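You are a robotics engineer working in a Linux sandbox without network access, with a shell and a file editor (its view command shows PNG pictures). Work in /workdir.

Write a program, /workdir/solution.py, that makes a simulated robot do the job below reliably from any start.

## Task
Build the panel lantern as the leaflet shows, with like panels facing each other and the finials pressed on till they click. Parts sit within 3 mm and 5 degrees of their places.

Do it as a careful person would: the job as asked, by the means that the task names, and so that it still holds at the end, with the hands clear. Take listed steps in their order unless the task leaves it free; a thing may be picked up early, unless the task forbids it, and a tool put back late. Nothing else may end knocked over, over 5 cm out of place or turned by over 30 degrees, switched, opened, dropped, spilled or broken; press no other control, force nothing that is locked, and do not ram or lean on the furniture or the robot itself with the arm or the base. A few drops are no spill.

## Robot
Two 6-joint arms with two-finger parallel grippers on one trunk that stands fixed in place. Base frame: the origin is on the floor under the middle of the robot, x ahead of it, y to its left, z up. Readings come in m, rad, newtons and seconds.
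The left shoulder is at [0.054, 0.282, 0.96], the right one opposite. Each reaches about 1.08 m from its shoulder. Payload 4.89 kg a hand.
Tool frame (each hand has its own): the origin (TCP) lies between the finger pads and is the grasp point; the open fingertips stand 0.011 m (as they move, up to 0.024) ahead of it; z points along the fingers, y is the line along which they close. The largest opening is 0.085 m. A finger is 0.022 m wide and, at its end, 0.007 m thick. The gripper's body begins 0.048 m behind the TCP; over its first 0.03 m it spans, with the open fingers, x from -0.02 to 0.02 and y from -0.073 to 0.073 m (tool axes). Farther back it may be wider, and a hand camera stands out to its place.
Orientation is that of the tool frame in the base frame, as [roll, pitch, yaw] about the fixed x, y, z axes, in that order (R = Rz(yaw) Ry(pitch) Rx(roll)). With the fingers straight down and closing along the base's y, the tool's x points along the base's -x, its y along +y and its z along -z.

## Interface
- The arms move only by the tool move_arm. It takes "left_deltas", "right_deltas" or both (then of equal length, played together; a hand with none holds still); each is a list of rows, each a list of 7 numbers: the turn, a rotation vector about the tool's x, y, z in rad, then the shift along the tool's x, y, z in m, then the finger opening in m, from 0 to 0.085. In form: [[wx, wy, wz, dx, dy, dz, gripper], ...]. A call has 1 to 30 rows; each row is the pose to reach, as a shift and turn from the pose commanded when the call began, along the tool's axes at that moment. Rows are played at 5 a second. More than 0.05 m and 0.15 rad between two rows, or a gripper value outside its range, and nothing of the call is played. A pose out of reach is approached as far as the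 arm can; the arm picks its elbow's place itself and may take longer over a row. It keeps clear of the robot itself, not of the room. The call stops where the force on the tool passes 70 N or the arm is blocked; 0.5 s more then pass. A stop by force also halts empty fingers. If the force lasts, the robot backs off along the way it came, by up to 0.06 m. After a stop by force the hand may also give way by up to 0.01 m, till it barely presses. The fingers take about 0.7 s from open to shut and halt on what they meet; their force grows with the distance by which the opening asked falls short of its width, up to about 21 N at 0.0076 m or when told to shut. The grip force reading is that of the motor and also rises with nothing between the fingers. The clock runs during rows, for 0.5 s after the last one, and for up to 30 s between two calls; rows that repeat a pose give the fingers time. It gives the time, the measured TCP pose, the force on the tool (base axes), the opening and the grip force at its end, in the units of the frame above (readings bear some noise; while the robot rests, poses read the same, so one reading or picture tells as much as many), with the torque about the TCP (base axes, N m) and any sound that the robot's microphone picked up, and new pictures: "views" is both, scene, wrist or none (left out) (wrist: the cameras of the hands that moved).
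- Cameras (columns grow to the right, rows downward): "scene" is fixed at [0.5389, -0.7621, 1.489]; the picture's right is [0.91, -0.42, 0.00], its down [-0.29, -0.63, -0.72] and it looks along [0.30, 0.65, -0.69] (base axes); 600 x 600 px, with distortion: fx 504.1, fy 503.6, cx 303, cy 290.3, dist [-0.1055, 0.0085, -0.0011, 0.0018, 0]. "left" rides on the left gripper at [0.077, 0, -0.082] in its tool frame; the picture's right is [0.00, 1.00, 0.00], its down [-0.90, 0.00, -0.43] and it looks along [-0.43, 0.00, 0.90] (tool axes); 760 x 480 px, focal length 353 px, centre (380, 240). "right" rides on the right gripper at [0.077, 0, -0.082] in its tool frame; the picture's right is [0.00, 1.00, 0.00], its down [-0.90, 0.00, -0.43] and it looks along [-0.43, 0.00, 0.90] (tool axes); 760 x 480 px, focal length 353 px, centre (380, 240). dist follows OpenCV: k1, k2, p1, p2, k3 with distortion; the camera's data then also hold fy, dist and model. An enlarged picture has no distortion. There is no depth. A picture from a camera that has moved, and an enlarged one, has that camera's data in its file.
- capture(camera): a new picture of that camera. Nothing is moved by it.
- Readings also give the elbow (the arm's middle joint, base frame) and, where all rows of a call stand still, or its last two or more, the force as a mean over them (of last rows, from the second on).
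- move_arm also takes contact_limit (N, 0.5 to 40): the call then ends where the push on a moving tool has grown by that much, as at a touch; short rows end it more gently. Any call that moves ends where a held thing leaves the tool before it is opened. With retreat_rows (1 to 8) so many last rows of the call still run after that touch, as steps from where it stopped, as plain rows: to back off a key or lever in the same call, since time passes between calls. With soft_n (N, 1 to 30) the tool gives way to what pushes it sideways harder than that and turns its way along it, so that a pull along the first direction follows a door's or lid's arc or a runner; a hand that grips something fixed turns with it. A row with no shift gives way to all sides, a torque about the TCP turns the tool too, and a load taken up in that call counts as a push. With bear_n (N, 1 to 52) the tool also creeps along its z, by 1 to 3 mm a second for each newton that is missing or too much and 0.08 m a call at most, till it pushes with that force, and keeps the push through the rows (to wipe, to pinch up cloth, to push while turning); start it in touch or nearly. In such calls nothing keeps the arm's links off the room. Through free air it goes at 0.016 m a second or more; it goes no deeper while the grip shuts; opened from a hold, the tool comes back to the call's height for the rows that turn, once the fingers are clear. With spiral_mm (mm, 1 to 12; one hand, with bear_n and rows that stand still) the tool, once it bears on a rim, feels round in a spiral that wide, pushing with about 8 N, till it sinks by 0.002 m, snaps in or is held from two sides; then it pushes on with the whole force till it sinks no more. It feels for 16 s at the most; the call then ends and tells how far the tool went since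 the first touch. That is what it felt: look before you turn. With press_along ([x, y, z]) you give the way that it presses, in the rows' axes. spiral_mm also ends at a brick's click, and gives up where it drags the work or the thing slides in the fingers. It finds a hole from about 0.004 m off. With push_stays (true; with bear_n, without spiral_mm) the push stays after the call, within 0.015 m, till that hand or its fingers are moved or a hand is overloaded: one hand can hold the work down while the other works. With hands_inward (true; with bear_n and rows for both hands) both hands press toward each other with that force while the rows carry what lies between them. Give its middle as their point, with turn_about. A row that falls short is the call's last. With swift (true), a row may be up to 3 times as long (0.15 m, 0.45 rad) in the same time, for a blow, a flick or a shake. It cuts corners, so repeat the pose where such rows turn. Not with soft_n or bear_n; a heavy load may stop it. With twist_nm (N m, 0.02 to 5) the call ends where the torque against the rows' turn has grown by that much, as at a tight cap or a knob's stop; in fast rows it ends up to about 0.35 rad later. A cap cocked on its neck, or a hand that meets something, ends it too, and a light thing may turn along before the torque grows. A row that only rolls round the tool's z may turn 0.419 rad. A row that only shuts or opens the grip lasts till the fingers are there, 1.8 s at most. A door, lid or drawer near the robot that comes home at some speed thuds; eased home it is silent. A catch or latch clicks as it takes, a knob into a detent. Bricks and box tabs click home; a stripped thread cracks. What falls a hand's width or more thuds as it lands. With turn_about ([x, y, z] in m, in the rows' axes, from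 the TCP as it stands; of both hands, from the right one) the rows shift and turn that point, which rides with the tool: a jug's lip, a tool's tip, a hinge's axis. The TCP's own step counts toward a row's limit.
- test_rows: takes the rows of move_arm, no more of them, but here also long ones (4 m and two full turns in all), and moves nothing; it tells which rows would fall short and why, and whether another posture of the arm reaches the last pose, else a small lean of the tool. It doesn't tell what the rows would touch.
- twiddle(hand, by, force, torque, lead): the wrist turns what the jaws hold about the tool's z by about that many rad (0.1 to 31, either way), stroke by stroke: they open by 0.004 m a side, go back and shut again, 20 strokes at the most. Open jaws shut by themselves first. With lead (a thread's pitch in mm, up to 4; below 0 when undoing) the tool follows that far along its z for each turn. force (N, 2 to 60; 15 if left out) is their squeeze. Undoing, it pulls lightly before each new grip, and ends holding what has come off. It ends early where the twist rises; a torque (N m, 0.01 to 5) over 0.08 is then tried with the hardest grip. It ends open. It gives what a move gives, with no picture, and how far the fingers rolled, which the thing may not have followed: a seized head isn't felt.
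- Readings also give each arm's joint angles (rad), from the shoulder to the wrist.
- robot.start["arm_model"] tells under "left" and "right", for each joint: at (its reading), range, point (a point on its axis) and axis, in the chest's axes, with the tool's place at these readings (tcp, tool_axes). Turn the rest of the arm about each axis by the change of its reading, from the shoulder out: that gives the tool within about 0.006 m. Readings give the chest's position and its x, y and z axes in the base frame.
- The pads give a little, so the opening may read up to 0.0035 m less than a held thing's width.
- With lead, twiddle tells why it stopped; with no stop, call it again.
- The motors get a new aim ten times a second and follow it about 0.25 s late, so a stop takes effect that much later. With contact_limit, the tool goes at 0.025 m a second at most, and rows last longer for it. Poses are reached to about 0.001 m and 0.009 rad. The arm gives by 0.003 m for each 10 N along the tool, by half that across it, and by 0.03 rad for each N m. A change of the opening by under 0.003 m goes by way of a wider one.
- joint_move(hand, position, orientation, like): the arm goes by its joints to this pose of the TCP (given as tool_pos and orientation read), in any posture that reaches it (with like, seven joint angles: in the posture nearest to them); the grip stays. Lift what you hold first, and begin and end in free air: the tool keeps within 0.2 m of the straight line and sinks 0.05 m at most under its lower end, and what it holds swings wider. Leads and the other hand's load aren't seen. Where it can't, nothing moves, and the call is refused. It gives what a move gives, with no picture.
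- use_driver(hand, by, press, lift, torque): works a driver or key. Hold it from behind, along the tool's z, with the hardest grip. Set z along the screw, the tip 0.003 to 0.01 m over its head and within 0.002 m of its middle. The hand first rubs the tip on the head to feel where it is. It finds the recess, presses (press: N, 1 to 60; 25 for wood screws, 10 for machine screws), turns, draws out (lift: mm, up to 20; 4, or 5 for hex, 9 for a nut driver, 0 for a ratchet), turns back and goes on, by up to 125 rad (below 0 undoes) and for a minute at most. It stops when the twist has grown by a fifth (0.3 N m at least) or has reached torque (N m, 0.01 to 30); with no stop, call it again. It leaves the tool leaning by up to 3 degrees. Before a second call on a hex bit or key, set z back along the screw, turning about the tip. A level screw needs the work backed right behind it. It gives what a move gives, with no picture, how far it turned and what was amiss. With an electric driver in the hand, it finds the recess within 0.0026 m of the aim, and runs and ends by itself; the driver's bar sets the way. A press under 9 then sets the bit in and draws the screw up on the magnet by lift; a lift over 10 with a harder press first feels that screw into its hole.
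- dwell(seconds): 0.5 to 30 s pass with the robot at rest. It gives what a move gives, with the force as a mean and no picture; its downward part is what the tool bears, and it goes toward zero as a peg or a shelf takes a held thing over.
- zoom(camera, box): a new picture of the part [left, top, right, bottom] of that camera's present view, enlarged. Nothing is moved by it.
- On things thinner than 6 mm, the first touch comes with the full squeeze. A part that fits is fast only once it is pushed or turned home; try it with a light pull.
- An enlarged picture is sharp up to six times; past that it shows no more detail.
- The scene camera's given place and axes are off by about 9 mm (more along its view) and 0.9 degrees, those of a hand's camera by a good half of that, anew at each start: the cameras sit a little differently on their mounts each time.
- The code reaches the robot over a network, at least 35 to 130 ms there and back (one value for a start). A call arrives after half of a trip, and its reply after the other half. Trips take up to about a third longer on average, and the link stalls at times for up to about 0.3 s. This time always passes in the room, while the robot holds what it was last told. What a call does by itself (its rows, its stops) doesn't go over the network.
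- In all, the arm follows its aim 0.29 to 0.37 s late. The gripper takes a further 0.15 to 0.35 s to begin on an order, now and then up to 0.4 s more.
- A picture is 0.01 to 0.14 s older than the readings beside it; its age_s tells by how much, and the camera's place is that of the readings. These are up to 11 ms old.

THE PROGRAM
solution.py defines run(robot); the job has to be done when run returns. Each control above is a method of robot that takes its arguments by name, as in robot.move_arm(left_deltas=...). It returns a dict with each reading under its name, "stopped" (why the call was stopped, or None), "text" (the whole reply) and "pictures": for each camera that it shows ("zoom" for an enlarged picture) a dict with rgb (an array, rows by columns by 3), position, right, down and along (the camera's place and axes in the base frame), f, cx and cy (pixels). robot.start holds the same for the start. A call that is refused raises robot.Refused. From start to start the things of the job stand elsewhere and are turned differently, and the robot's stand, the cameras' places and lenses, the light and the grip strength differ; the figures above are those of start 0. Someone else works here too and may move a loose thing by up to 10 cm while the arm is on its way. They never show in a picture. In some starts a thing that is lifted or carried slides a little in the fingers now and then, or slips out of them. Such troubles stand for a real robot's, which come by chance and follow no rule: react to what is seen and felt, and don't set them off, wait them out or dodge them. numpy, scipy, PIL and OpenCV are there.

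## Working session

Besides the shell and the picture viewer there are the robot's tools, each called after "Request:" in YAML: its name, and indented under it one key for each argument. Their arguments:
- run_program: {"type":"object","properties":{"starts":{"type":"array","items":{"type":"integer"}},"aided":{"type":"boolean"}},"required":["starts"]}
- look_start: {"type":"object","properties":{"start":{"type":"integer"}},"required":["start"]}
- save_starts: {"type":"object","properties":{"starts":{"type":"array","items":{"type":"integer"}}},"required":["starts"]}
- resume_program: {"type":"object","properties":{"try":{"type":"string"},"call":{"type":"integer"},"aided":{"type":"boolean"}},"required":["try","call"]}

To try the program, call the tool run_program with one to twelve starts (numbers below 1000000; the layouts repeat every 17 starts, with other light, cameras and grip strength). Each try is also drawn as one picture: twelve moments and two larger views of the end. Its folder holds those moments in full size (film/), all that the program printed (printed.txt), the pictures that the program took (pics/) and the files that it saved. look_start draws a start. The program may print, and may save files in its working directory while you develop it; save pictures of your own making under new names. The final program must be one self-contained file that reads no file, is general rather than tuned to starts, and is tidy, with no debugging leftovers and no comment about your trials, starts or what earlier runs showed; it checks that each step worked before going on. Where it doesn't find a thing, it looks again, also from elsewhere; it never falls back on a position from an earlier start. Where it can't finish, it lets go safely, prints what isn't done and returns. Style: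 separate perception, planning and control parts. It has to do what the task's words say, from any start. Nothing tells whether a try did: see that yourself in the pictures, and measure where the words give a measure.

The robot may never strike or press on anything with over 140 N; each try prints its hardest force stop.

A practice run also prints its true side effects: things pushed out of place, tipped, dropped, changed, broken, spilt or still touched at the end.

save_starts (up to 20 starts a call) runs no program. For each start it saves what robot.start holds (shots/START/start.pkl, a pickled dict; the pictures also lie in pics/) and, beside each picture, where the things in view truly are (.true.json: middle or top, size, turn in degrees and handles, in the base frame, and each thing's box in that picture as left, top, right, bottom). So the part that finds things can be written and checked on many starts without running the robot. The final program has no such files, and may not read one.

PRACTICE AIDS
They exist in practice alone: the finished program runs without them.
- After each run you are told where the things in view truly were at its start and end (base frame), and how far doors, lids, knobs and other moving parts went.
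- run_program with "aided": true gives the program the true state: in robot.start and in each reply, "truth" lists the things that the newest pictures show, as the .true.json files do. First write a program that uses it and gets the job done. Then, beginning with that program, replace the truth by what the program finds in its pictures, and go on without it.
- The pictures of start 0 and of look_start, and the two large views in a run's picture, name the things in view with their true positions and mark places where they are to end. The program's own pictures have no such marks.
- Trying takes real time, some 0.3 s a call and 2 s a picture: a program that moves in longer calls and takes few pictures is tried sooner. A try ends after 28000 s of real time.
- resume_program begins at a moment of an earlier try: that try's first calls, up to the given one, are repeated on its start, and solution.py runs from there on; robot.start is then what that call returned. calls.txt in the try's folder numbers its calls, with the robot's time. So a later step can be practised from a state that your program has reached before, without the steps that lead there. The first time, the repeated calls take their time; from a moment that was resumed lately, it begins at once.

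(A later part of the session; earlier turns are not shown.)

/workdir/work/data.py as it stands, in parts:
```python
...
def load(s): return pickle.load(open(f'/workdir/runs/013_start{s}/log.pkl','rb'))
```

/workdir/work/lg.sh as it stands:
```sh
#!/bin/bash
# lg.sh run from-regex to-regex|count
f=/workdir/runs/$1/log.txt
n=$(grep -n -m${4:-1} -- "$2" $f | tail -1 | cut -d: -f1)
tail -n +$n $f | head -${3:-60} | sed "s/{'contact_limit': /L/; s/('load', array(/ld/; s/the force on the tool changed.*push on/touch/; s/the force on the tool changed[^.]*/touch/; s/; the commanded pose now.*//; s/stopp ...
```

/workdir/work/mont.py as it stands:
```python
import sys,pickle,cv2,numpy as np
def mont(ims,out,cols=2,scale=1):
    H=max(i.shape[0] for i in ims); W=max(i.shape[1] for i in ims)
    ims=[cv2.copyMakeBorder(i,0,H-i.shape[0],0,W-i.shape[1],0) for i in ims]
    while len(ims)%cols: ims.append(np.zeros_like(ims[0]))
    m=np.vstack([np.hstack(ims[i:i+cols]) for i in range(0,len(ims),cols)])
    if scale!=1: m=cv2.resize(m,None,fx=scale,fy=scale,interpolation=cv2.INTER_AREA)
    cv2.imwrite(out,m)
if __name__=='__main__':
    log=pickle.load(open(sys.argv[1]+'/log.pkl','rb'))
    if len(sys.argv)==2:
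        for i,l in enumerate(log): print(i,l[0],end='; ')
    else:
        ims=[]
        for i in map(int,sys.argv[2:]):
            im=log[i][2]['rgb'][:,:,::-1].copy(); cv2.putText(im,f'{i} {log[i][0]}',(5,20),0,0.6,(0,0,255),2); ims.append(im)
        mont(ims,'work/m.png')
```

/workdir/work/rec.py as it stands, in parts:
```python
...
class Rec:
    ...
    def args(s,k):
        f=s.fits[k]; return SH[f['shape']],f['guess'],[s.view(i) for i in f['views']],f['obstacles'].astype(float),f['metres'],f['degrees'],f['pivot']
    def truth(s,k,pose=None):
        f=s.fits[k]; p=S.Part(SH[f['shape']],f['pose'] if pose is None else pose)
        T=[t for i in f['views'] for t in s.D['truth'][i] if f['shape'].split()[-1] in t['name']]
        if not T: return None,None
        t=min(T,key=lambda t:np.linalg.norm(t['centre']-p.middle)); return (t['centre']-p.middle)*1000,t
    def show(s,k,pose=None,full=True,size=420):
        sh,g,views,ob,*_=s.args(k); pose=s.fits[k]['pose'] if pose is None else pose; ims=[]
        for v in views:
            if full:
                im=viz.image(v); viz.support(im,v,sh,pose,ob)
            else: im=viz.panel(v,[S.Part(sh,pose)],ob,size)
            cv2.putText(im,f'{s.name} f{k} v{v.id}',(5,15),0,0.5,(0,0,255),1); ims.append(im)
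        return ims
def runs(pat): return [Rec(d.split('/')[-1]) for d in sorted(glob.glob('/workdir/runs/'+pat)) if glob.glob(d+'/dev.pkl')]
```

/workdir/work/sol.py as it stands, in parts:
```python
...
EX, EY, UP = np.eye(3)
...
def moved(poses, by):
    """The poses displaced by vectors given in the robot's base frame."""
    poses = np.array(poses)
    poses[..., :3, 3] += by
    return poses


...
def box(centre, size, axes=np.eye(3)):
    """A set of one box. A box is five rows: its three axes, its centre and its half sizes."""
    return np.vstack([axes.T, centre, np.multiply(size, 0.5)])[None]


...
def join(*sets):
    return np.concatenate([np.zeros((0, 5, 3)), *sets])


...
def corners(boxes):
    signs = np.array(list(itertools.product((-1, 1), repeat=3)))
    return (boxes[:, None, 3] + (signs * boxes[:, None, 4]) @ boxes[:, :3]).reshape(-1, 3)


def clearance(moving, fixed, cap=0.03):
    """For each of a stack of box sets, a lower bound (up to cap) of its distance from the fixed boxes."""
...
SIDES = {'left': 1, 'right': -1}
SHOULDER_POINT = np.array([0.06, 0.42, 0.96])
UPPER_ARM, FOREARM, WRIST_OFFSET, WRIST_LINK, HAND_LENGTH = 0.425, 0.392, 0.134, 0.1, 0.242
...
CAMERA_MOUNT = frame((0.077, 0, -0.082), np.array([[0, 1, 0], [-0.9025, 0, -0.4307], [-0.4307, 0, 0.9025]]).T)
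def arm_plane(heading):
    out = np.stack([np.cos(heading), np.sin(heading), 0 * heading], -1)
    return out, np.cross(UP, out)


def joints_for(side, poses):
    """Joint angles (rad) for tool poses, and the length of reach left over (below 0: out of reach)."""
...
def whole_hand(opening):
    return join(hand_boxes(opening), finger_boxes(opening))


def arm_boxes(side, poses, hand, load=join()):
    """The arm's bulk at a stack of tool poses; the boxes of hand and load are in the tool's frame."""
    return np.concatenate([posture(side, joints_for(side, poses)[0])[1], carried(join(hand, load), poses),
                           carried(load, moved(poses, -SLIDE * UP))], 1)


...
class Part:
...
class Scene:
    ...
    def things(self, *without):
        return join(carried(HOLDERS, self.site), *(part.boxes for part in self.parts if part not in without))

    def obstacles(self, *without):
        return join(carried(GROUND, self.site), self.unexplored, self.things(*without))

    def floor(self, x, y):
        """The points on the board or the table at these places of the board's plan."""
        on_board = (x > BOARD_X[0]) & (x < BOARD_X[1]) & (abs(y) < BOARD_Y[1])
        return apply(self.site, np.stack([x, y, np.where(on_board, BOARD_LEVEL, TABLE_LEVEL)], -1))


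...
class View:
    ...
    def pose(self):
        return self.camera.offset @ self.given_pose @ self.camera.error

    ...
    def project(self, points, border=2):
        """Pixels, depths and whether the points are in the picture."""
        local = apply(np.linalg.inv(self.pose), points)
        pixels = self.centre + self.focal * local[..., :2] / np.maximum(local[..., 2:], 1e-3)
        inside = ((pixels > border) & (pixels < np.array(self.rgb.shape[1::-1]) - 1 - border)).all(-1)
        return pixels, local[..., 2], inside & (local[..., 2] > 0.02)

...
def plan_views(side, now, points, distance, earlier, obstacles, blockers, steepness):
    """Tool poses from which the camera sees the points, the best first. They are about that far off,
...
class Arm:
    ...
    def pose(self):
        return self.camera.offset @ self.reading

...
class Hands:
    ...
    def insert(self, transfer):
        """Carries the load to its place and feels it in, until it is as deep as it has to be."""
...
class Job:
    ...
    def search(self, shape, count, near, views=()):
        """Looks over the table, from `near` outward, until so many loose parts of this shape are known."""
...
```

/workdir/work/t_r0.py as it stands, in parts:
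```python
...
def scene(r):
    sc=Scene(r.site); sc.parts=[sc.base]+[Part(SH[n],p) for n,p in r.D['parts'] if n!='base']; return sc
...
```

```bash
cd /workdir/work; W=190 ./lg.sh 020_start8 "> install blue panel 0" 90 | grep -v "fit .* \(base\|post\)"
```

```text
 408.3 > install blue panel 0
 408.3 > carry_out blue panel@[-19. 190. 34.] t0 left t45 c4.0 (0, 0)
 408.3 > pick blue panel@[-19. 190. 34.] t0 left t45 c4.0 (0, 0)
 412.6 #173 l 1 rows [-77. 56.8 163.8] e [0.1 -0. 0.2] 0.21 F [0.1 0.4 0.2] w20.5 sl218 
 418.3 #174 l 22 rows [-18.2 237.9 155.3] e [1.3 -0.6 -0. ] 0.19 F [-0.2 -0.1 -1.1] w20.5 sl108 
 418.3 view 51 l f576 eye [-15.1 345.6 161.9]
 418.3 fit 247 blue panel [51] 0.64/96 mid [-18.4 190.3 33.4] d0 [0. 0.2 -0.1] dR [-0.1 1.1 0.2] tilt1.1 TRUE-fit [0.3 -0.1 0.8] t1
 418.3 fit 248 blue panel [51] 0.64/96 mid [-18.5 190.3 33.3] d0 [-0.2 0.4 -0.3] dR [0. 1.2 0.2] tilt1.2 TRUE-fit [0.4 -0.2 0.9] t1
 422.4 #176 l 14 rows [-18.3 217.1 100. ] e [-1. 1.2 0.3] 0.28 F [-0.4 0.1 -0.3] w20.5 sl121 L4} 
 424.3 #177 l 1 rows [-18.2 217.2 100. ] e [-0.5 0.8 0.2] 0.30 F [0.6 0.2 -0.6] w2.1 sl121 
 427.6 #178 l 12 rows [-17.7 216.3 147.1] e [-0. -0. -0.7] 0.28 F [0. 0.5 0.7] w2.1 sl111 L10} ld[-19.9, 189.4, 21.1])) 
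 427.6 > insert blue panel@[-19. 189. 81.] t1 left t45 c4.0 (0, 0)
 430.7 #179 l 10 rows [36.1 23.6 275.1] e [-0.2 -2.3 0.1] 0.17 F [-0.1 0.3 -0.2] w2.1 sl28 ld[36.2, -3.1, 149. ])) 
 433.4 #180 r 8 rows [-47.2 -30.7 233.5] e [-0.9 -0.8 -2. ] 0.42 F [-0.1 0.6 -0.3] w85.2 sl165 
 433.4 > measure left
 433.4 view 52 l f445 eye [39.1 131.6 281.2]
 433.4 view 53 r f460 eye [-121.2 -118.1 238.7]
 433.4 fit 255 blue panel [52, 53] 0.67/181 mid [35.4 -3.6 208.2] d0 [-0.9 -0.2 -0.3] dR [0.2 0.1 -0.2] tilt0.3 TRUE-fit [0.5 -0.3 1. ] t0
 433.4 fit 256 blue panel [52, 53] 0.66/188 mid [34.5 -4.2 209. ] d0 [-1.8 -0.9 2.5] dR [0. 0.2 -1. ] tilt0.2 TRUE-fit [1.4 0.3 0.2] t0
 433.4 fit 257 blue panel [52, 53] 0.55/194 mid [34.4 -4.2 200.8] d0 [-1.8 -0.9 2.3] dR [0.1 0.1 -1.1] tilt0.2 TRUE-fit [1.5 0.3 8.4] t0
 433.4 fit 258 blue panel [52, 53] 0.48/214 mid [34.4 -4.2 190. ] d0 [-1.9 -1. -0.5] dR [-0. 0.2 -1. ] tilt0.2 TRUE-fit [1.5 0.3 19.2] t0
 433.4 fit 259 blue panel [52, 53] 0.46/218 mid [34.4 -4.2 185.8] d0 [-2. -1. 3.2] dR [-0.1 0.3 -1. ] tilt0.2 TRUE-fit [1.5 0.3 23.5] t0
 436.2 #183 l 1 rows [36.7 26.3 275.3] e [-0.6 -0.1 0.2] 0.16 F [0.3 0.6 -0.2] w2.1 sl26 ld[35.8, -0.5, 148.8])) 
 437.6 #184 l 2 rows [58.7 26.9 274.6] e [-0.6 0.4 -0.5] 0.20 F [0.7 0.2 -0.4] w2.1 sl5 ld[57.7, 0.3, 148.1])) 
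 437.6 > feel_in left blue panel@[58. -0. 208.] t0 left t45 c4.0 (0, 0)
 441.5 #185 l 15 rows [59.5 26.9 243.1] e [0.1 0.4 -0. ] 0.20 F [0.1 0.4 -0.7] w2.1 sl14 L2} ld[58.4, 0.2, 116.6])) 
 446.0 #186 l 18 rows [59.8 26.6 216.4] e [0.4 0.2 0.3] 0.20 F [0.1 -0.4 -0.8] w2.1 sl21 L3} ld[58.7, 0. , 89.9])) 
 446.0 < feel_in True
 446.0 > send_home left blue panel@[59. -0. 149.] t0 left t45 c4.0 (0, 0)
 446.0 > measure left
 446.0 view 54 l f446 eye [63.7 134.6 222.7]
 446.0 view 55 r f576 eye [-121.2 -118.2 238.8]
 446.0 fit 266 blue panel [54, 55] 0.63/163 mid [58.6 -0.7 149.6] d0 [0.3 -0.5 0.2] dR [-0.1 -0.4 -0.5] tilt0.5 TRUE-fit [1.3 0.9 1.6] t0
 446.0 fit 267 blue panel [54, 55] 0.63/163 mid [58.5 -0.8 149.6] d0 [0.3 -0.5 2.2] dR [-0.1 -0.5 -0.5] tilt0.5 TRUE-fit [1.4 0.9 1.6] t0
 446.0 fit 268 blue panel [54, 55] 0.52/164 mid [57.6 -1.2 142.8] d0 [-1.3 -1.1 3.4] dR [-0.2 0.1 -1.1] tilt0.2 TRUE-fit [2.3 1.4 8.4] t0
 446.0 fit 269 blue panel [54, 55] 0.48/155 mid [57.3 -1.4 131.7] d0 [-1.7 -1.4 0.2] dR [-0.3 0.2 -1.3] tilt0.2 TRUE-fit [2.6 1.5 19.6] t0
 446.0 fit 270 blue panel [54, 55] 0.40/183 mid [58.5 -0.6 127.2] d0 [0.1 -0.4 3.8] dR [-0.1 -0.3 -0.4] tilt0.4 TRUE-fit [1.4 0.8 24. ] t0
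 453.0 #189 l 22 rows [59.4 26.4 130.1] e [0.3 -0.2 0.2] 0.29 F [0.2 -0.1 -0.2] w2.1 sl43 L5} ld[58.4, -1.4, 4. ])) 
 454.6 #190 l 9 rows [59. 26.8 129.3] e [-0.1 0.2 7.4] 0.26 F [-0.1 -0.1 -0.2] w2.1 sl44 L3} ld[58. , -0.9, 3.1])) row 5: touch
 454.6 < send_home False
 461.3 #191 l 29 rows [38.1 26.8 274.4] e [0. 0.3 -0.6] 0.18 F [0.5 0.8 0.8] w2.1 sl25 ld[36.7, -0.8, 148.2])) 
 467.2 #192 r 24 rows [-121.1 76.5 226.8] e [-0.6 -0.5 -1. ] 0.16 F [-0.6 0.5 0.2] w85.2 sl68 
 467.2 > measure left
 467.2 view 56 l f444 eye [41.5 134.6 280.2]
 467.2 view 57 r f863 eye [-166.2 172.9 265.3]
 467.2 fit 277 blue panel [56, 57] 0.45/195 mid [36.7 1.3 208. ] d0 [-0.3 2.1 0.3] dR [-0. 0.3 -0.3] tilt0.3 TRUE-fit [1.2 -2.2 1.2] t0
 467.2 fit 278 blue panel [56, 57] 0.35/188 mid [37.5 -0.3 207.8] d0 [0.6 0.4 2.1] dR [-0.1 0.2 0.5] tilt0.3 TRUE-fit [0.4 -0.5 1.4] t0
 467.2 fit 279 blue panel [56, 57] 0.30/180 mid [36.6 1.3 199.6] d0 [-0.4 2.2 1.9] dR [0. 0.4 -0.4] tilt0.4 TRUE-fit [1.3 -2.2 9.6] t0
 467.2 fit 280 blue panel [56, 57] 0.28/199 mid [36.6 1.3 188.7] d0 [-0.4 2.2 -1.1] dR [0. 0.4 -0.4] tilt0.4 TRUE-fit [1.3 -2.2 20.6] t0
 467.2 fit 281 blue panel [56, 57] 0.28/212 mid [36.5 1.4 178.2] d0 [-0.6 2.4 -3.5] dR [0.1 0.4 -0.4] tilt0.5 TRUE-fit [1.5 -2.2 31. ] t0
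 469.9 #195 l 1 rows [38.1 24.5 274.2] e [0.4 0.1 -0.5] 0.16 F [0.3 -0.4 0.1] w2.1 sl28 ld[37.4, -0.6, 148.2])) 
 471.1 #196 l 2 rows [49.8 24. 274.2] e [-9.9 -0.4 -0.5] 0.19 F [0. -0.9 -0.1] w2.1 sl17 ld[49.2, -1. , 148.2])) 
 471.1 > feel_in left blue panel@[49. -1. 208.] t0 left t45 c4.0 (0, 0)
 472.6 #197 l 16 rows [51. 24.8 268.6] e [-8.7 0.4 25.9] 0.19 F [-0.6 0.7 -0.2] w2.1 sl18 L2} ld[50.4, -0.2, 142.6])) 
 472.6 < feel_in False
 473.6 #198 l 6 rows [50.9 24.8 268.6] e [13.2 0.4 -6.1] 0.19 F [1.8 -0.7 -0.2] w2.1 sl18 ld[50.3, -0.2, 142.6])) 
 474.8 #199 r 27 rows [-121. 76.5 226.6] e [-147.6 183.4 1. ] 105.12 F [-0.5 0.2 -0.6] w85.2 sl68 
 474.8 ! insert Mishap('the right arm did not get where it was going')
 474.8 > put_back blue panel@[50. -0. 202.] t0 left t45 c4.0 (0, 0)
 474.8 > insert blue panel@[50. -0. 202.] t0 left t45 c4.0 (0, 0)
 478.3 #200 l 12 rows [-19.8 216.1 148. ] e [-0.7 0.6 -0. ] 0.34 F [0. 0.1 0. ] w2.1 sl118 ld[-21. , 190.6, 22.1])) heard: thud
 482.5 #201 r 15 rows [-107.8 58.1 156. ] e [-0.7 -0.7 -0.4] 0.25 F [0.4 0.7 -0.8] w85.2 sl168 
 482.5 > measure left
 482.5 view 58 l f444 eye [-19.1 324.2 153.6]
 482.5 view 59 r f612 eye [-164.9 51.7 254. ]
 482.5 fit 282 blue panel [58, 59] 0.41/163 mid [-19.7 188.5 83. ] d0 [1.2 -2.2 1.4] dR [-0.1 -0.2 -0.2] tilt0.2 TRUE-fit [0.6 0.7 -0.7] t0
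 482.5 fit 283 blue panel [58, 59] 0.44/161 mid [-19.1 188.9 81.8] d0 [1.2 -2.1 2.2] dR [-0.4 0.4 0.1] tilt0.8 TRUE-fit [-0. 0.2 0.4] t0
 482.5 fit 284 blue panel [58, 59] 0.36/195 mid [-16.6 191.1 74.9] d0 [5.4 1.1 3.4] dR [0.6 -1.2 1.3] tilt1.1 TRUE-fit [-2.5 -1.9 7.3] t0
 482.5 fit 285 blue panel [58, 59] 0.28/227 mid [-19.6 188.5 62.6] d0 [0.8 -2.4 -1. ] dR [-0.3 0.3 -0.2] tilt0.7 TRUE-fit [0.5 0.6 19.6] t0
 482.5 fit 286 blue panel [58, 59] 0.26/245 mid [-19.7 188.5 55.8] d0 [0.8 -2.3 0.3] dR [-0.2 0.3 -0.2] tilt0.7 TRUE-fit [0.6 0.6 26.4] t0
 484.6 #204 l 1 rows [-20.4 217.1 147.1] e [-0.4 -0.5 0.5] 0.20 F [0. -0.7 -0.2] w2.1 sl120 ld[-20.1, 189.4, 22.6])) 
 485.7 #205 l 1 rows [-20.4 217. 147. ] e [-0.4 -0.6 0.4] 0.20 F [0.8 0.3 -0.1] w2.1 sl120 ld[-20.2, 189.3, 22.5])) 
```

```bash
cd /workdir/work; for f in ../runs/019_*/log.txt ../runs/020_*/log.txt; do grep -B1 "< send_home" $f | grep "load" | sed 's/.*array(\[//; s/\])).*//' | awk -F, '{printf "%s ",$3}'; echo; done | head -20; python3 - <<'EOF'
from rec import *
from sol import *
r=Rec('020_start8'); V=r.D['views']
a,b=V[56],V[57]
tl,tr=[v['given_pose']@np.linalg.inv(CAMERA_MOUNT) for v in (a,b)]
for dx in (0,0.013,0.022):
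    L=arm_boxes('left',moved(tl,dx*EX)[None],whole_hand(0.002))[0]; R=arm_boxes('right',tr[None],whole_hand(0.085))[0]
    c=np.array([clearance(L[:,None],R[j:j+1],0.2) for j in range(len(R))]); j,i=np.unravel_index(c.argmin(),c.shape); print(dx,c.min()*1000,'left box',i,'right box',j)
print(joints_for('left',tl),joints_for('right',tr))
r=Rec('020_start0'); sc=Scene(r.site)
p=r.D['views'][117]; print(p['tag'],p['side'],p['t'])
EOF
ls ../runs/020_start0/film/; W=200 ./lg.sh 020_start0 "! install Mishap" 6
```

```text
  1.5   1.   -23.1  -23.6  -23.7  -23.4  -23.1 
  -27.1   1.6   0.3  -19.5  -19.8  -19.1  -19.5  11.3    0.5    0.5   0.4  120.2  123.5  129.9  131.2  131.   131.2 
  1.8   0.   -19.2  -19.1  -19.8  -19.1   0.2    0.1    0.4  -0.1  120.3  123.1  130.6  131.   131.3  130.5 
  -25.1   1.4  -0.   -19.6  -18.8 
  -24.5   2.4   0.9  -19.6  -19.1  -19.5  -19.3   0.2   -0.2    6.3    6.2    5.9   15.     6.1    6.1    6.1    6.     5.7    5.9 
 2.7   0.5  -18.9  -19.   -13.9  -14.1  -13.9  -13.9  -13.8   -21.5  -13.2  -13.1  -13.1  -13.2  -19.3  -17.5   0.5    0.3    0.5   1.   120.1  122.5  131.3  131.3  131.2  131.4  131.2  130.8  130.8 
  1.6   1.   -19.9  -19.6  -19.4  -19.8  -0.     0.2    8.9    8.6    8.7    8.7    0.2   0.5  119.6  123.   130.6  131.5  131.4  131.3 
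  2.    0.   -19.7  -19.5  -19.4  -19.8   1.     0.5   -0.3   0.7  120.1  123.   131.   132.2  130.6  130.6 
  1.3   0.8  -19.5  -19.4  -19.1  -20.3  12.6    0.8   -0.1   1.1  120.1  123.2  130.7  130.7  131.   130.4 
  1.6   0.3  -19.9  -19.1  -19.5  -19.   -2.8   19.1   17.2   17.8   21.1   20.8   23.9   22.5   20.    20.7   17.2   30.7   15.4   14.8   14.2   11.3    2.3  -26.     0.6    0.3  -0.2  119.4  123.   130.7  130.6  131.1  132.6 
 2.7  -0.2  -18.5  -20.4  -19.   -19.4   0.5    0.3    0.6   0.3  119.6  123.5  130.6  130.5  131.8 
  2.6   1.1  -18.8  -19.2  -18.3  -17.5   0.3   -1.9    0.4   0.8  120.5  123.4  131.   131.2  130.5  130.5 
 2.1  -0.2  -19.3  -19.6  -19.4  -19.7  32.2    2.8    0.2   0.9  119.7  122.8  130.8  130.4  130.9  130.9 
  -27.   1.3   0.5  -19.5  -18.9  -19.9  -19.6   1.1    0.6    0.4   0.1  120.3  123.2  130.9  130.7  131.   132.  
  -24.8   1.6  0.6  -19.2  -19.5  -18.5  -19.4   0.8 
  -24.5   0.7  0.2  -18.9  -19.1  -19.8  -20.3   3.1 
0 57.55775436930385 left box 0 right box 3
0.013 52.24572085272701 left box 0 right box 3
0.022 52.17871577628716 left box 0 right box 3
(array([-0. ,  1. ,  0.5,  1.5,  0.8, -1.6]), np.float64(0.02556032020140908)) (array([0.8, 1.1, 0.8, 2.8, 2.6, 2.3]), np.float64(0.06998863423736645))
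finial2 right 915.5
00_0s.png
01_61s.png
02_93s.png
03_142s.png
04_180s.png
05_258s.png
06_323s.png
07_454s.png
08_571s.png
09_800s.png
10_940s.png
11_1058s.png
 913.1 ! install Mishap('the left arm did not get where it was going')
 913.1 > install finial 2
 913.1 > inspect finial@[-9. -319. -13.] t0
 915.5 #381 r 6 rows [-4.1 -321.7 98.1] e [0.8 1. -0.8] 0.31 F [-1.5 0.7 0.4] w85.2 sl68 the left forearm leant on something, up to 14 N stops so far: 1
 915.5 view 117 r f1118 eye [-68. -267.4 164.8]
 920.2 #383 r 17 rows [-34.9 -411.6 42.3] e [0.1 -0.4 -0.3] 0.27 F [-0.4 -0.2 -0.2] w85.2 sl111 the left forearm leant on something, up to 12 N stops so far: 1
```

View /workdir/start0/pics/000_scene.png

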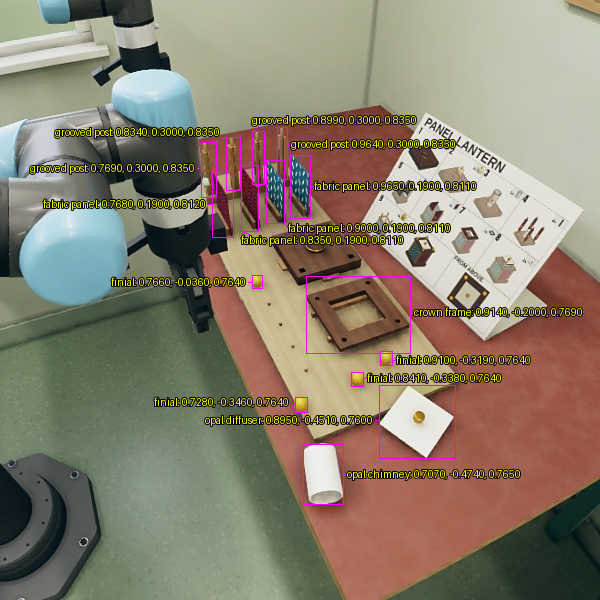

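```bash
cd /workdir/work; cat > t_w.py <<'EOF'
from t_r0 import *
import json
c=json.load(open('/workdir/start0/pics/000_scene.json')); print({k:v for k,v in c.items() if k not in('rgb',)})
def un(px,z):
    K=np.array([[504.1,0,303],[0,503.6,290.3],[0,0,1]]); u=cv2.undistortPoints(np.array([[px]],float),K,np.array([-0.1055,0.0085,-0.0011,0.0018,0]))[0,0]
    d=np.array(c['right'])*u[0]+np.array(c['down'])*u[1]+np.array(c['along']); p=np.array(c['position']); return p+d*(z-p[2])/d[2]
np.set_printoptions(precision=3)
for px,z in (((380,104),0.74),((345,598),0.74),((599,288),0.74),((599,455),0.74),((200,143),0.74),((100,330),0),((200,310),0),((10,345),0)): print(px,un(px,z))
for name in ('020_start0','020_start12'):
    r=Rec(name); sc=scene(r); V=r.D['views']; k=116 if name=='020_start0' else 118
    now=V[k]['given_pose']@np.linalg.inv(CAMERA_MOUNT)
    patch=sc.floor(np.array(-0.15),np.array(0.42)); pts=corners(box(patch,(0.2,0.24,0.02)))
    P=plan_views('left',now,pts,0.32,[],sc.obstacles(),sc.things(),0.75)
    for p in P[:2]:
        B=arm_boxes('left',p[None],whole_hand(0.085))[0]; print((p[:3,3]-sc.site[:3,3])*1000,[corners(B[i:i+1])[:,1].max().round(3) for i in range(5)],B[0,3],joints_for('left',p)[0])
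for r in runs('019*')+runs('020*'):
    out={}
    for v in r.D['views']:
        C=corners(v['robot_boxes']); t=v['tag'][:3]; o=out.setdefault(t,[0,0]); o[0]=min(o[0],C[:,1].min()); o[1]=max(o[1],C[:,1].max())
    print(r.name,r.site[:2,3],' '.join('%s %.2f %.2f'%(t,*o) for t,o in out.items()))
EOF
python3 t_w.py; ls /workdir/shots | head -40 | tr '\n' ' '
```

```text
{'position': [0.5389, -0.7621, 1.489], 'right': [0.907, -0.4212, 0.0], 'down': [-0.2916, -0.6279, -0.7216], 'along': [0.3039, 0.6545, -0.6923], 'f': 504.1, 'cx': 303.0, 'cy': 290.3, 'fy': 503.6, 'dist': [-0.1055, 0.0085, -0.0011, 0.0018, 0], 'model': 'radial', 'age_s': 0.063}
(380, 104) [1.524 0.705 0.74 ]
(345, 598) [ 0.666 -0.621  0.74 ]
(599, 288) [ 1.47  -0.326  0.74 ]
(599, 455) [ 1.146 -0.62   0.74 ]
(200, 143) [0.855 0.691 0.74 ]
(100, 330) [0.355 0.78  0.   ]
(200, 310) [ 0.758  0.718 -0.   ]
(10, 345) [0.001 0.851 0.   ]
[-113.156  545.208  143.318] [np.float64(0.82), np.float64(0.853), np.float64(0.743), np.float64(0.779), np.float64(0.689)] [0.522 0.678 1.186] [-0.51   0.911  0.835  1.259  1.05   1.452]
[-158.177  550.219  143.318] [np.float64(0.816), np.float64(0.843), np.float64(0.744), np.float64(0.785), np.float64(0.69)] [0.43  0.664 1.215] [-0.583  0.67   1.311  1.659  0.94   1.755]
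[-113.226  545.183  143.31 ] [np.float64(0.818), np.float64(0.849), np.float64(0.742), np.float64(0.779), np.float64(0.689)] [0.477 0.671 1.208] [-0.541  0.777  1.077  1.351  1.064  1.42 ]
[-158.246  550.193  143.31 ] [np.float64(0.811), np.float64(0.837), np.float64(0.743), np.float64(0.785), np.float64(0.69)] [0.387 0.655 1.229] [-0.623  0.567  1.478  1.696  0.953  1.708]
019_start0 [0.919 0.   ]  -0.65 0.66 can -0.41 0.66 chi -0.85 0.48 pos -0.39 0.71
019_start1 [0.869 0.   ]  -0.65 0.66 can -0.66 0.38 chi -0.69 0.48 pos -0.54 0.66 blu -0.44 0.64 red -0.44 0.66 cro -0.54 0.43 dif -0.79 0.65 fin -0.65 0.65
019_start10 [ 0.869 -0.001]  -0.70 0.66 can -0.71 0.48 chi -0.50 0.47 pos -0.54 0.66 blu -0.49 0.61 red -0.44 0.66 cro -0.54 0.45 dif -0.69 0.46 fin -0.81 0.55
019_start12 [ 0.869 -0.001]  -0.66 0.66 can -0.40 0.66 chi -0.66 0.48 pos -0.55 0.66
019_start13 [ 0.869 -0.05 ]  -0.70 0.66 can -0.42 0.46 chi -0.64 0.42 pos -0.60 0.65 blu -0.48 0.66
019_start16 [0.869 0.1  ]  -0.66 0.66 can -0.66 0.66 chi -0.65 0.52 pos -0.52 0.62 blu -0.42 0.68 red -0.46 0.61 cro -0.46 0.48 dif -0.57 0.58 fin -0.66 0.53
019_start2 [0.869 0.001]  -0.65 0.65 can -0.41 0.66 chi -0.71 0.48 pos -0.54 0.66 blu -0.44 0.61 red -0.44 0.65 cro -0.54 0.44 dif -0.65 0.49 fin -0.80 0.70
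019_start3 [0.869 0.049]  -0.65 0.66 can -0.46 0.45 chi -0.57 0.52 pos -0.50 0.71 blu -0.44 0.66 red -0.46 0.57 cro -0.49 0.45 dif -0.56 0.54 fin -0.66 0.49
019_start6 [ 0.87 -0.  ]  -0.66 0.66 can -0.47 0.66 chi -0.44 0.66 pos -0.54 0.66 blu -0.49 0.64 red -0.44 0.65 cro -0.54 0.44 dif -0.62 0.46 fin -0.69 0.58
019_start7 [ 0.868 -0.001]  -0.66 0.66 can -0.50 0.51 chi -0.54 0.48 pos -0.54 0.66 blu -0.54 0.61 red -0.44 0.65 cro -0.54 0.43 dif -0.71 0.46 fin -0.66 0.66
019_start8 [0.868 0.1  ]  -0.66 0.66 can -0.66 0.44 chi -0.65 0.44 pos -0.51 0.59 blu -0.42 0.68 red -0.44 0.61 cro -0.46 0.48 dif -0.56 0.58 fin -0.61 0.65
019_start9 [ 0.869 -0.101]  -0.65 0.66 can -0.53 0.49 chi -0.60 0.42 pos -0.56 0.65 blu -0.59 0.65 red -0.48 0.65 cro -0.63 0.39 dif -0.77 0.42 fin -0.76 0.55
020_start0 [0.919 0.   ]  -0.66 0.65 can -0.49 0.46 chi -0.85 0.49 pos -0.59 0.71 blu -0.50 0.68 red -0.49 0.66 cro -0.54 0.43 dif -0.64 0.49 fin -0.78 0.80
020_start12 [ 0.868 -0.   ]  -0.66 0.66 can -0.40 0.66 chi -0.66 0.45 pos -0.61 0.66 blu -0.50 0.61 red -0.45 0.66 cro -0.54 0.44 dif -0.80 0.46 fin -0.77 0.80
020_start13 [ 0.869 -0.05 ]  -0.66 0.65 can -0.43 0.45 chi -0.64 0.45 pos -0.64 0.65 blu -0.48 0.65
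020_start8 [0.868 0.1  ]  -0.66 0.66 can -0.41 0.44 chi -0.66 0.44 pos -0.51 0.59 blu -0.42 0.68
0 1 10 11 12 13 14 15 16 2 3 4 5 6 7 8 9 
```

```bash
cd /workdir/work; cat > t_w2.py <<'EOF'
from rec import *
from sol import *
import re
out=[]
for r in runs('01[6-9]*')+runs('020*'):
    for i,v in enumerate(r.D['views']):
        B=v['robot_boxes']; n=len(B)//2; A,O=B[:n],B[n:]
        c=np.array([clearance(A[:,None],O[j:j+1],0.12) for j in range(n)])
        out.append((r.name,i,c[:4,:4].min(),min(c[:4,4:].min(),c[4:,:4].min()),c[4:,4:].min()))
    for l in open(r.dir+'/log.txt'):
        m=re.search(r' e \[(.*?)\]',l)
        if m and 'stopped' not in l and np.linalg.norm([float(x) for x in m.group(1).split()])>5: print(r.name,re.sub(' +',' ',l)[:110])
for k,nm in ((2,'link-link'),(3,'link-hand'),(4,'hand-hand')):
    s=sorted(out,key=lambda o:o[k]); print(nm,[(o[0][4:],o[1],round(o[k]*1000)) for o in s[:24:2]])
EOF
python3 t_w2.py | cut -c1-420 | awk 'NR<8||/^link|^hand/||!/020_start8/'; python3 - <<'EOF'
import cv2,sys
sys.path.insert(0,'/workdir/work')
from mont import mont
ims=[cv2.resize(cv2.imread(sorted(__import__('glob').glob(f'/workdir/shots/{s}/pics/*scene.png'))[0]),(260,260),interpolation=cv2.INTER_AREA) for s in range(17)]
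import numpy as np
ims.append(ims[0]*0)
cv2.imwrite('/workdir/work/m.png',np.vstack([np.hstack(ims[k:k+6]) for k in (0,6,12)]))
EOF
```

```text
016_start5  330.7 #151 r 19 rows [ -95.3 -118.5 121.9] e [1.1 3.5 5.6] 0.38 F [ 0.3 -0.1 0.2] w84.8 sl223 

016_start5  439.1 #213 l 13 rows [ 58.1 27.3 282. ] e [0.1 1.5 5. ] 0.45 F [ 0.5 1. -0.4] w2.5 sl3 ('load', array([ 58.1,
016_start5  777.6 #385 r 22 rows [-390. -617.5 349.3] e [-0.7 2. 5.5] 0.47 F [0. 0.5 0.5] w85.1 sl243 

016_start5  867.5 #428 l 32 rows [-121. 123.3 73.7] e [ 3.8 -3.4 1.6] 0.22 F [-0.1 0.5 0.7] w85.2 sl233 

016_start5  943.9 #465 r 16 rows [-59.8 -62.9 178.3] e [ 3.9 -0.7 -4.3] 0.42 F [0.3 0.6 0.7] w19.8 sl140 ('load', array([
019_start12  708.2 #328 r 24 rows [-383.6 -518.4 348. ] e [4.9 1. 4.7] 0.62 F [ 0.1 -0.2 -0.2] w85.4 sl246 

019_start13  483.2 #208 l 19 rows [-393.4 568.1 339.9] e [-4.4 -2.2 -3.8] 0.64 F [ 0. -0.1 -1. ] w36.5 sl232 

019_start13  869.6 #369 r 8 rows [-62.3 5. 307.2] e [ -0.7 -0.6 -30.1] 0.53 F [0.5 0.1 0. ] w20.4 sl0 

019_start2  562.1 #243 r 20 rows [-382.7 -523. 346.3] e [ 5.9 -2.2 2.9] 0.80 F [ 0.2 0.7 -1.3] w19.9 sl245 

019_start6  874.9 #397 r 21 rows [-391.8 -518.1 338.3] e [-2.2 1.9 -5. ] 0.11 F [-0.3 -0.2 -0.8] w37.5 sl234 

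019_start8  267.2 #114 r 20 rows [-389. -615. 346.] e [-1. 5. 2.1] 0.38 F [ 0.6 -0.5 0.6] w85.2 sl239 

019_start8  388.6 #170 r 21 rows [-394.9 -614.6 346.1] e [-6.9 5.4 2.2] 0.77 F [ 0.5 -0.2 -0.1] w85.2 sl236 

019_start9  593.3 #257 l 23 rows [-392.5 617.8 347.7] e [-3.5 -3.4 4.2] 0.55 F [0. 0.3 0.8] w20.1 sl240 

020_start12  847.6 #361 r 10 rows [-112.7 -160. 91.1] e [-2.8 -2.2 -3.7] 0.22 F [-0.4 -0.5 -0.1] w36.0 sl155 


link-link [('start8', 88, 30), ('start12', 167, 44), ('start0', 114, 49), ('start10', 18, 51), ('start10', 17, 54), ('start8', 56, 58), ('start9', 86, 58), ('start12', 106, 59), ('start13', 9, 61), ('start6', 82, 61), ('start8', 20, 62), ('start0', 7, 63)]
link-hand [('start6', 81, 35), ('start8', 10, 40), ('start12', 10, 41), ('start8', 11, 41), ('start6', 84, 44), ('start12', 125, 47), ('start12', 11, 48), ('start5', 90, 50), ('start13', 40, 54), ('start0', 8, 56), ('start0', 7, 58), ('start6', 13, 58)]
hand-hand [('start6', 87, 24), ('start13', 86, 26), ('start13', 90, 29), ('start13', 94, 29), ('start13', 92, 30), ('start13', 88, 30), ('start16', 69, 36), ('start9', 13, 36), ('start8', 58, 37), ('start0', 131, 38), ('start8', 10, 38), ('start8', 57, 38)]
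```

View /workdir/work/m.png

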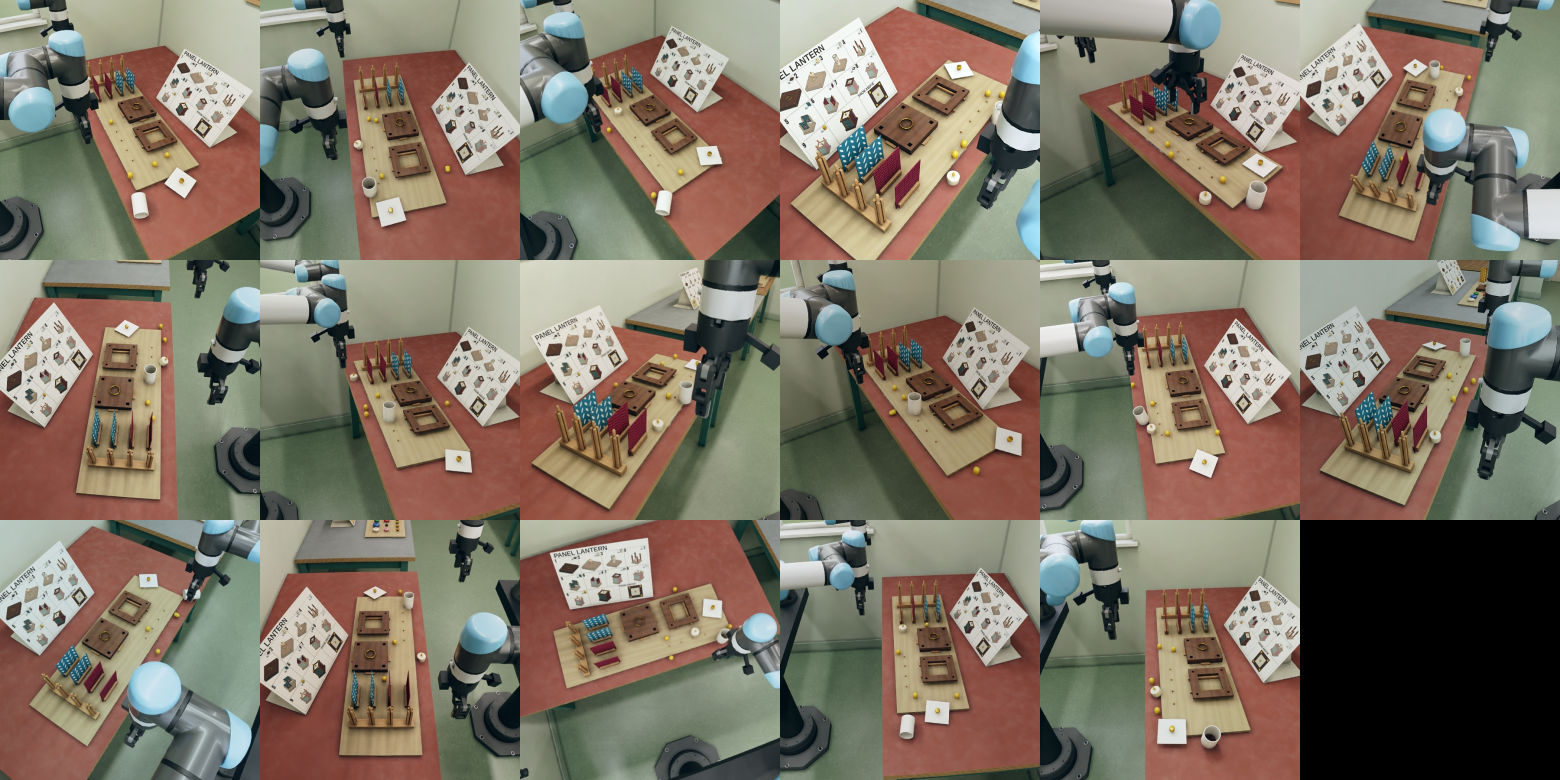

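```bash
cd /workdir/work; cat > t_w3.py <<'EOF'
from rec import *
from sol import *
def skel(side,pose):
    q=joints_for(side,pose)[0]; out,across=arm_plane(-q[0]); m=np.array([1,SIDES[side],1])
    elbow=SHOULDER_POINT+UPPER_ARM*(np.sin(q[1])*out+np.cos(q[1])*UP); joint=elbow+FOREARM*(np.sin(q[1]+q[2])*out+np.cos(q[1]+q[2])*UP)
    link=np.cos(q[1]+q[2]-q[3])*out-np.sin(q[1]+q[2]-q[3])*UP; bend=joint-WRIST_OFFSET*across; wrist=bend+WRIST_LINK*link
    P=dict(upper=(SHOULDER_POINT-0.138*across,elbow-0.138*across),elbow=(elbow-0.138*across,elbow),fore=(elbow,joint),w1=(joint,bend),w2=(bend,wrist),w3=(wrist,(pose[:3,3]-0.14*pose[:3,2])*m),hand=((pose[:3,3]-0.14*pose[:3,2])*m,pose[:3,3]*m))
    return {k:np.linspace(a*m,b*m,25) for k,(a,b) in P.items()}
def dist(tl,tr):
    A,B=skel('left',tl),skel('right',tr)
    return sorted((round(1000*np.linalg.norm(a[:,None]-b,axis=2).min()),i,j) for i,a in A.items() for j,b in B.items())
r=Rec('020_start8'); V=r.D['views']; tool=lambda v:v['given_pose']@np.linalg.inv(CAMERA_MOUNT)
for dx in (0,0.012,0.022): print(dist(moved(tool(V[56]),dx*EX),tool(V[57]))[:5])
out=[]
for r in runs('01[6-9]*')+runs('020*'):
    V=r.D['views']
    for i in range(len(V)-1):
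        if V[i]['side']=='left' and V[i+1]['side']=='right' and abs(V[i]['t']-V[i+1]['t'])<0.01: out.append((dist(tool(V[i]),tool(V[i+1]))[0],r.name,i))
for o in sorted(out)[:14]: print(o)
EOF
python3 t_w3.py
```

```text
[(160, 'elbow', 'w2'), (160, 'elbow', 'w3'), (160, 'upper', 'w2'), (160, 'upper', 'w3'), (173, 'hand', 'hand')]
[(134, 'elbow', 'w2'), (134, 'elbow', 'w3'), (134, 'upper', 'w2'), (134, 'upper', 'w3'), (181, 'upper', 'w1')]
[(105, 'elbow', 'w2'), (105, 'elbow', 'w3'), (105, 'upper', 'w2'), (105, 'upper', 'w3'), (154, 'upper', 'w1')]
((76, 'hand', 'hand'), '016_start5', 38)
((78, 'hand', 'hand'), '020_start13', 46)
((80, 'hand', 'hand'), '019_start1', 61)
((80, 'hand', 'hand'), '019_start13', 69)
((80, 'hand', 'hand'), '019_start16', 19)
((80, 'hand', 'hand'), '019_start16', 34)
((80, 'hand', 'hand'), '019_start16', 66)
((81, 'hand', 'hand'), '019_start1', 42)
((81, 'hand', 'hand'), '019_start1', 47)
((82, 'hand', 'hand'), '019_start13', 76)
((82, 'hand', 'hand'), '019_start2', 54)
((82, 'hand', 'hand'), '019_start6', 39)
((83, 'hand', 'hand'), '019_start13', 81)
((83, 'hand', 'hand'), '019_start8', 56)
```

```bash
cd /workdir/work; python3 - <<'EOF'
from rec import *
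r=Rec('020_start8')
ids=[i for i,v in enumerate(r.D['views']) if v['tag'] in('candle0','post0') and v['focal']>600]
print([(i,round(r.D['views'][i]['focal'])) for i in ids])
ims=[(255*(cv2.imread(f'{r.dir}/v/{i:03d}.png')/255)**0.7).astype(np.uint8) for i in ids[-4:]]
cv2.imwrite('m.png',np.vstack([np.hstack(ims[:2]),np.hstack(ims[2:])]))
EOF
```

```text
[(17, 763), (18, 749), (19, 983), (21, 843), (22, 985), (23, 1177), (33, 677), (35, 811)]
```

View /workdir/work/m.png

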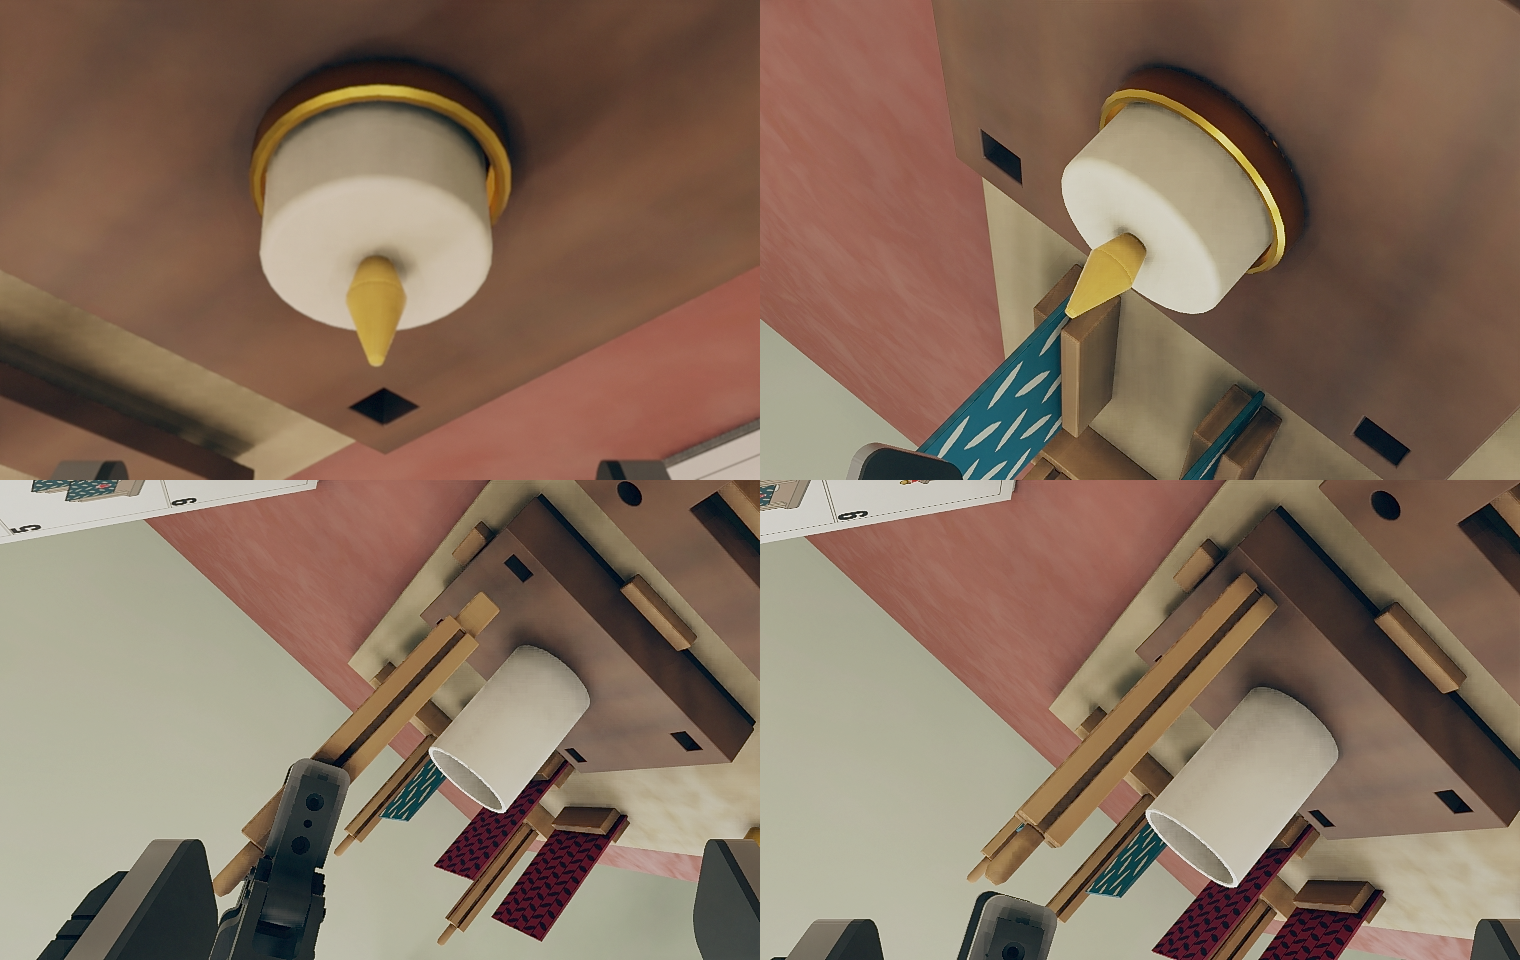

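```bash
cd /workdir/work; python3 - <<'EOF'
from rec import *
from sol import *
import collections
res=[]
for r in runs('019*')+runs('020*'):
    best={}
    for k,f in enumerate(r.fits):
        if f['who']=='identify' and f['shape']=='finial' and len(f['views'])==2:
            key=tuple(f['views'])
            if key not in best or f['score']>r.fits[best[key]]['score']: best[key]=k
    for k in best.values(): res.append((r.fits[k]['score'],r,k,r.truth(k)[0]))
res.sort(key=lambda x:x[0]); print([(round(s,2),r.name[4:],None if e is None else round(np.linalg.norm(e)) ) for s,r,k,e in res])
ims=[]
for s,r,k,e in [x for x in res if x[3] is not None and np.linalg.norm(x[3])<6][:6]:
    sh,g,views,ob,*_=r.args(k); P=Part(sh,r.fits[k]['pose'])
    for v,im in zip(views,r.show(k)):
        c=v.project(P.middle)[0].astype(int); sc=im.shape[1]/v.rgb.shape[1]; c=(c*sc).astype(int); h=int(115*sc)
        im=cv2.copyMakeBorder(im,h,h,h,h,0); ims.append(cv2.resize(im[c[1]:c[1]+2*h,c[0]:c[0]+2*h],(340,340)))
cv2.imwrite('m.png',np.vstack([np.hstack(ims[k:k+4]) for k in (0,4,8)]))
EOF
```

```text
[(np.float64(0.0), 'start12', 86), (np.float64(0.39), 'start10', 3), (np.float64(0.48), 'start0', 1), (np.float64(0.48), 'start12', 1), (np.float64(0.48), 'start12', 1), (np.float64(0.48), 'start0', 1), (np.float64(0.54), 'start12', 2), (np.float64(0.55), 'start8', 1), (np.float64(0.56), 'start9', 1), (np.float64(0.56), 'start0', 1), (np.float64(0.56), 'start10', 1), (np.float64(0.56), 'start3', 1), (np.float64(0.57), 'start12', 2), (np.float64(0.57), 'start13', 2), (np.float64(0.57), 'start0', 1), (np.float64(0.58), 'start1', 1), (np.float64(0.58), 'start0', 1), (np.float64(0.58), 'start1', 1), (np.float64(0.58), 'start3', 1), (np.float64(0.58), 'start12', 1), (np.float64(0.58), 'start0', 1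), (np.float64(0.58), 'start1', 1), (np.float64(0.59), 'start3', 1), (np.float64(0.59), 'start12', 1), (np.float64(0.6), 'start12', 2), (np.float64(0.6), 'start6', 2), (np.float64(0.61), 'start10', 1), (np.float64(0.61), 'start10', 1), (np.float64(0.61), 'start12', 0), (np.float64(0.61), 'start6', 1), (np.float64(0.61), 'start3', 1), (np.float64(0.62), 'start7', 1), (np.float64(0.63), 'start12', 1), (np.float64(0.64), 'start9', 1), (np.float64(0.64), 'start0', 2), (np.float64(0.64), 'start13', 2), (np.float64(0.64), 'start16', 1), (np.float64(0.65), 'start6', 1), (np.float64(0.65), 'start7', 1), (np.float64(0.66), 'start12', 1), (np.float64(0.66), 'start12', 2), (np.float64(0.67), 'start7', 1), (np.float64(0.67), 'start1', 1), (np.float64(0.67), 'start10', 1), (np.float64(0.68), 'start12', 1), (np.float64(0.68), 'start16', 1), (np.float64(0.68), 'start12', 2), (np.float64(0.69), 'start2', 1), (np.float64(0.69), 'start7', 1), (np.float64(0.7), 'start2', 2), (np.float64(0.7), 'start2', 1), (np.float64(0.7), 'start16', 1), (np.float64(0.7), 'start6', 1), (np.float64(0.7), 'start8', 1), (np.float64(0.7), 'start8', 2), (np.float64(0.71), 'start10', 1), (np.float64(0.71), 'start1', 2), (np.float64(0.72), 'start8', 3), (np.float64(0.72), 'start8', 1), (np.float64(0.72), 'start8', 1), (np.float64(0.72), 'start8', 1), (np.float64(0.72), 'start8', 1), (np.float64(0.74), 'start0', 1), (np.float64(0.74), 'start8', 1), (np.float64(0.74), 'start8', 1), (np.float64(0.74), 'start2', 1), (np.float64(0.74), 'start9', 1), (np.float64(0.75), 'start16', 1), (np.float64(0.76), 'start13', 1), (np.float64(0.76), 'start9', 2), (np.float64(0.76), 'start2', 2), (np.float64(0.76), 'start0', 1), (np.float64(0.76), 'start13', 1)]
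```

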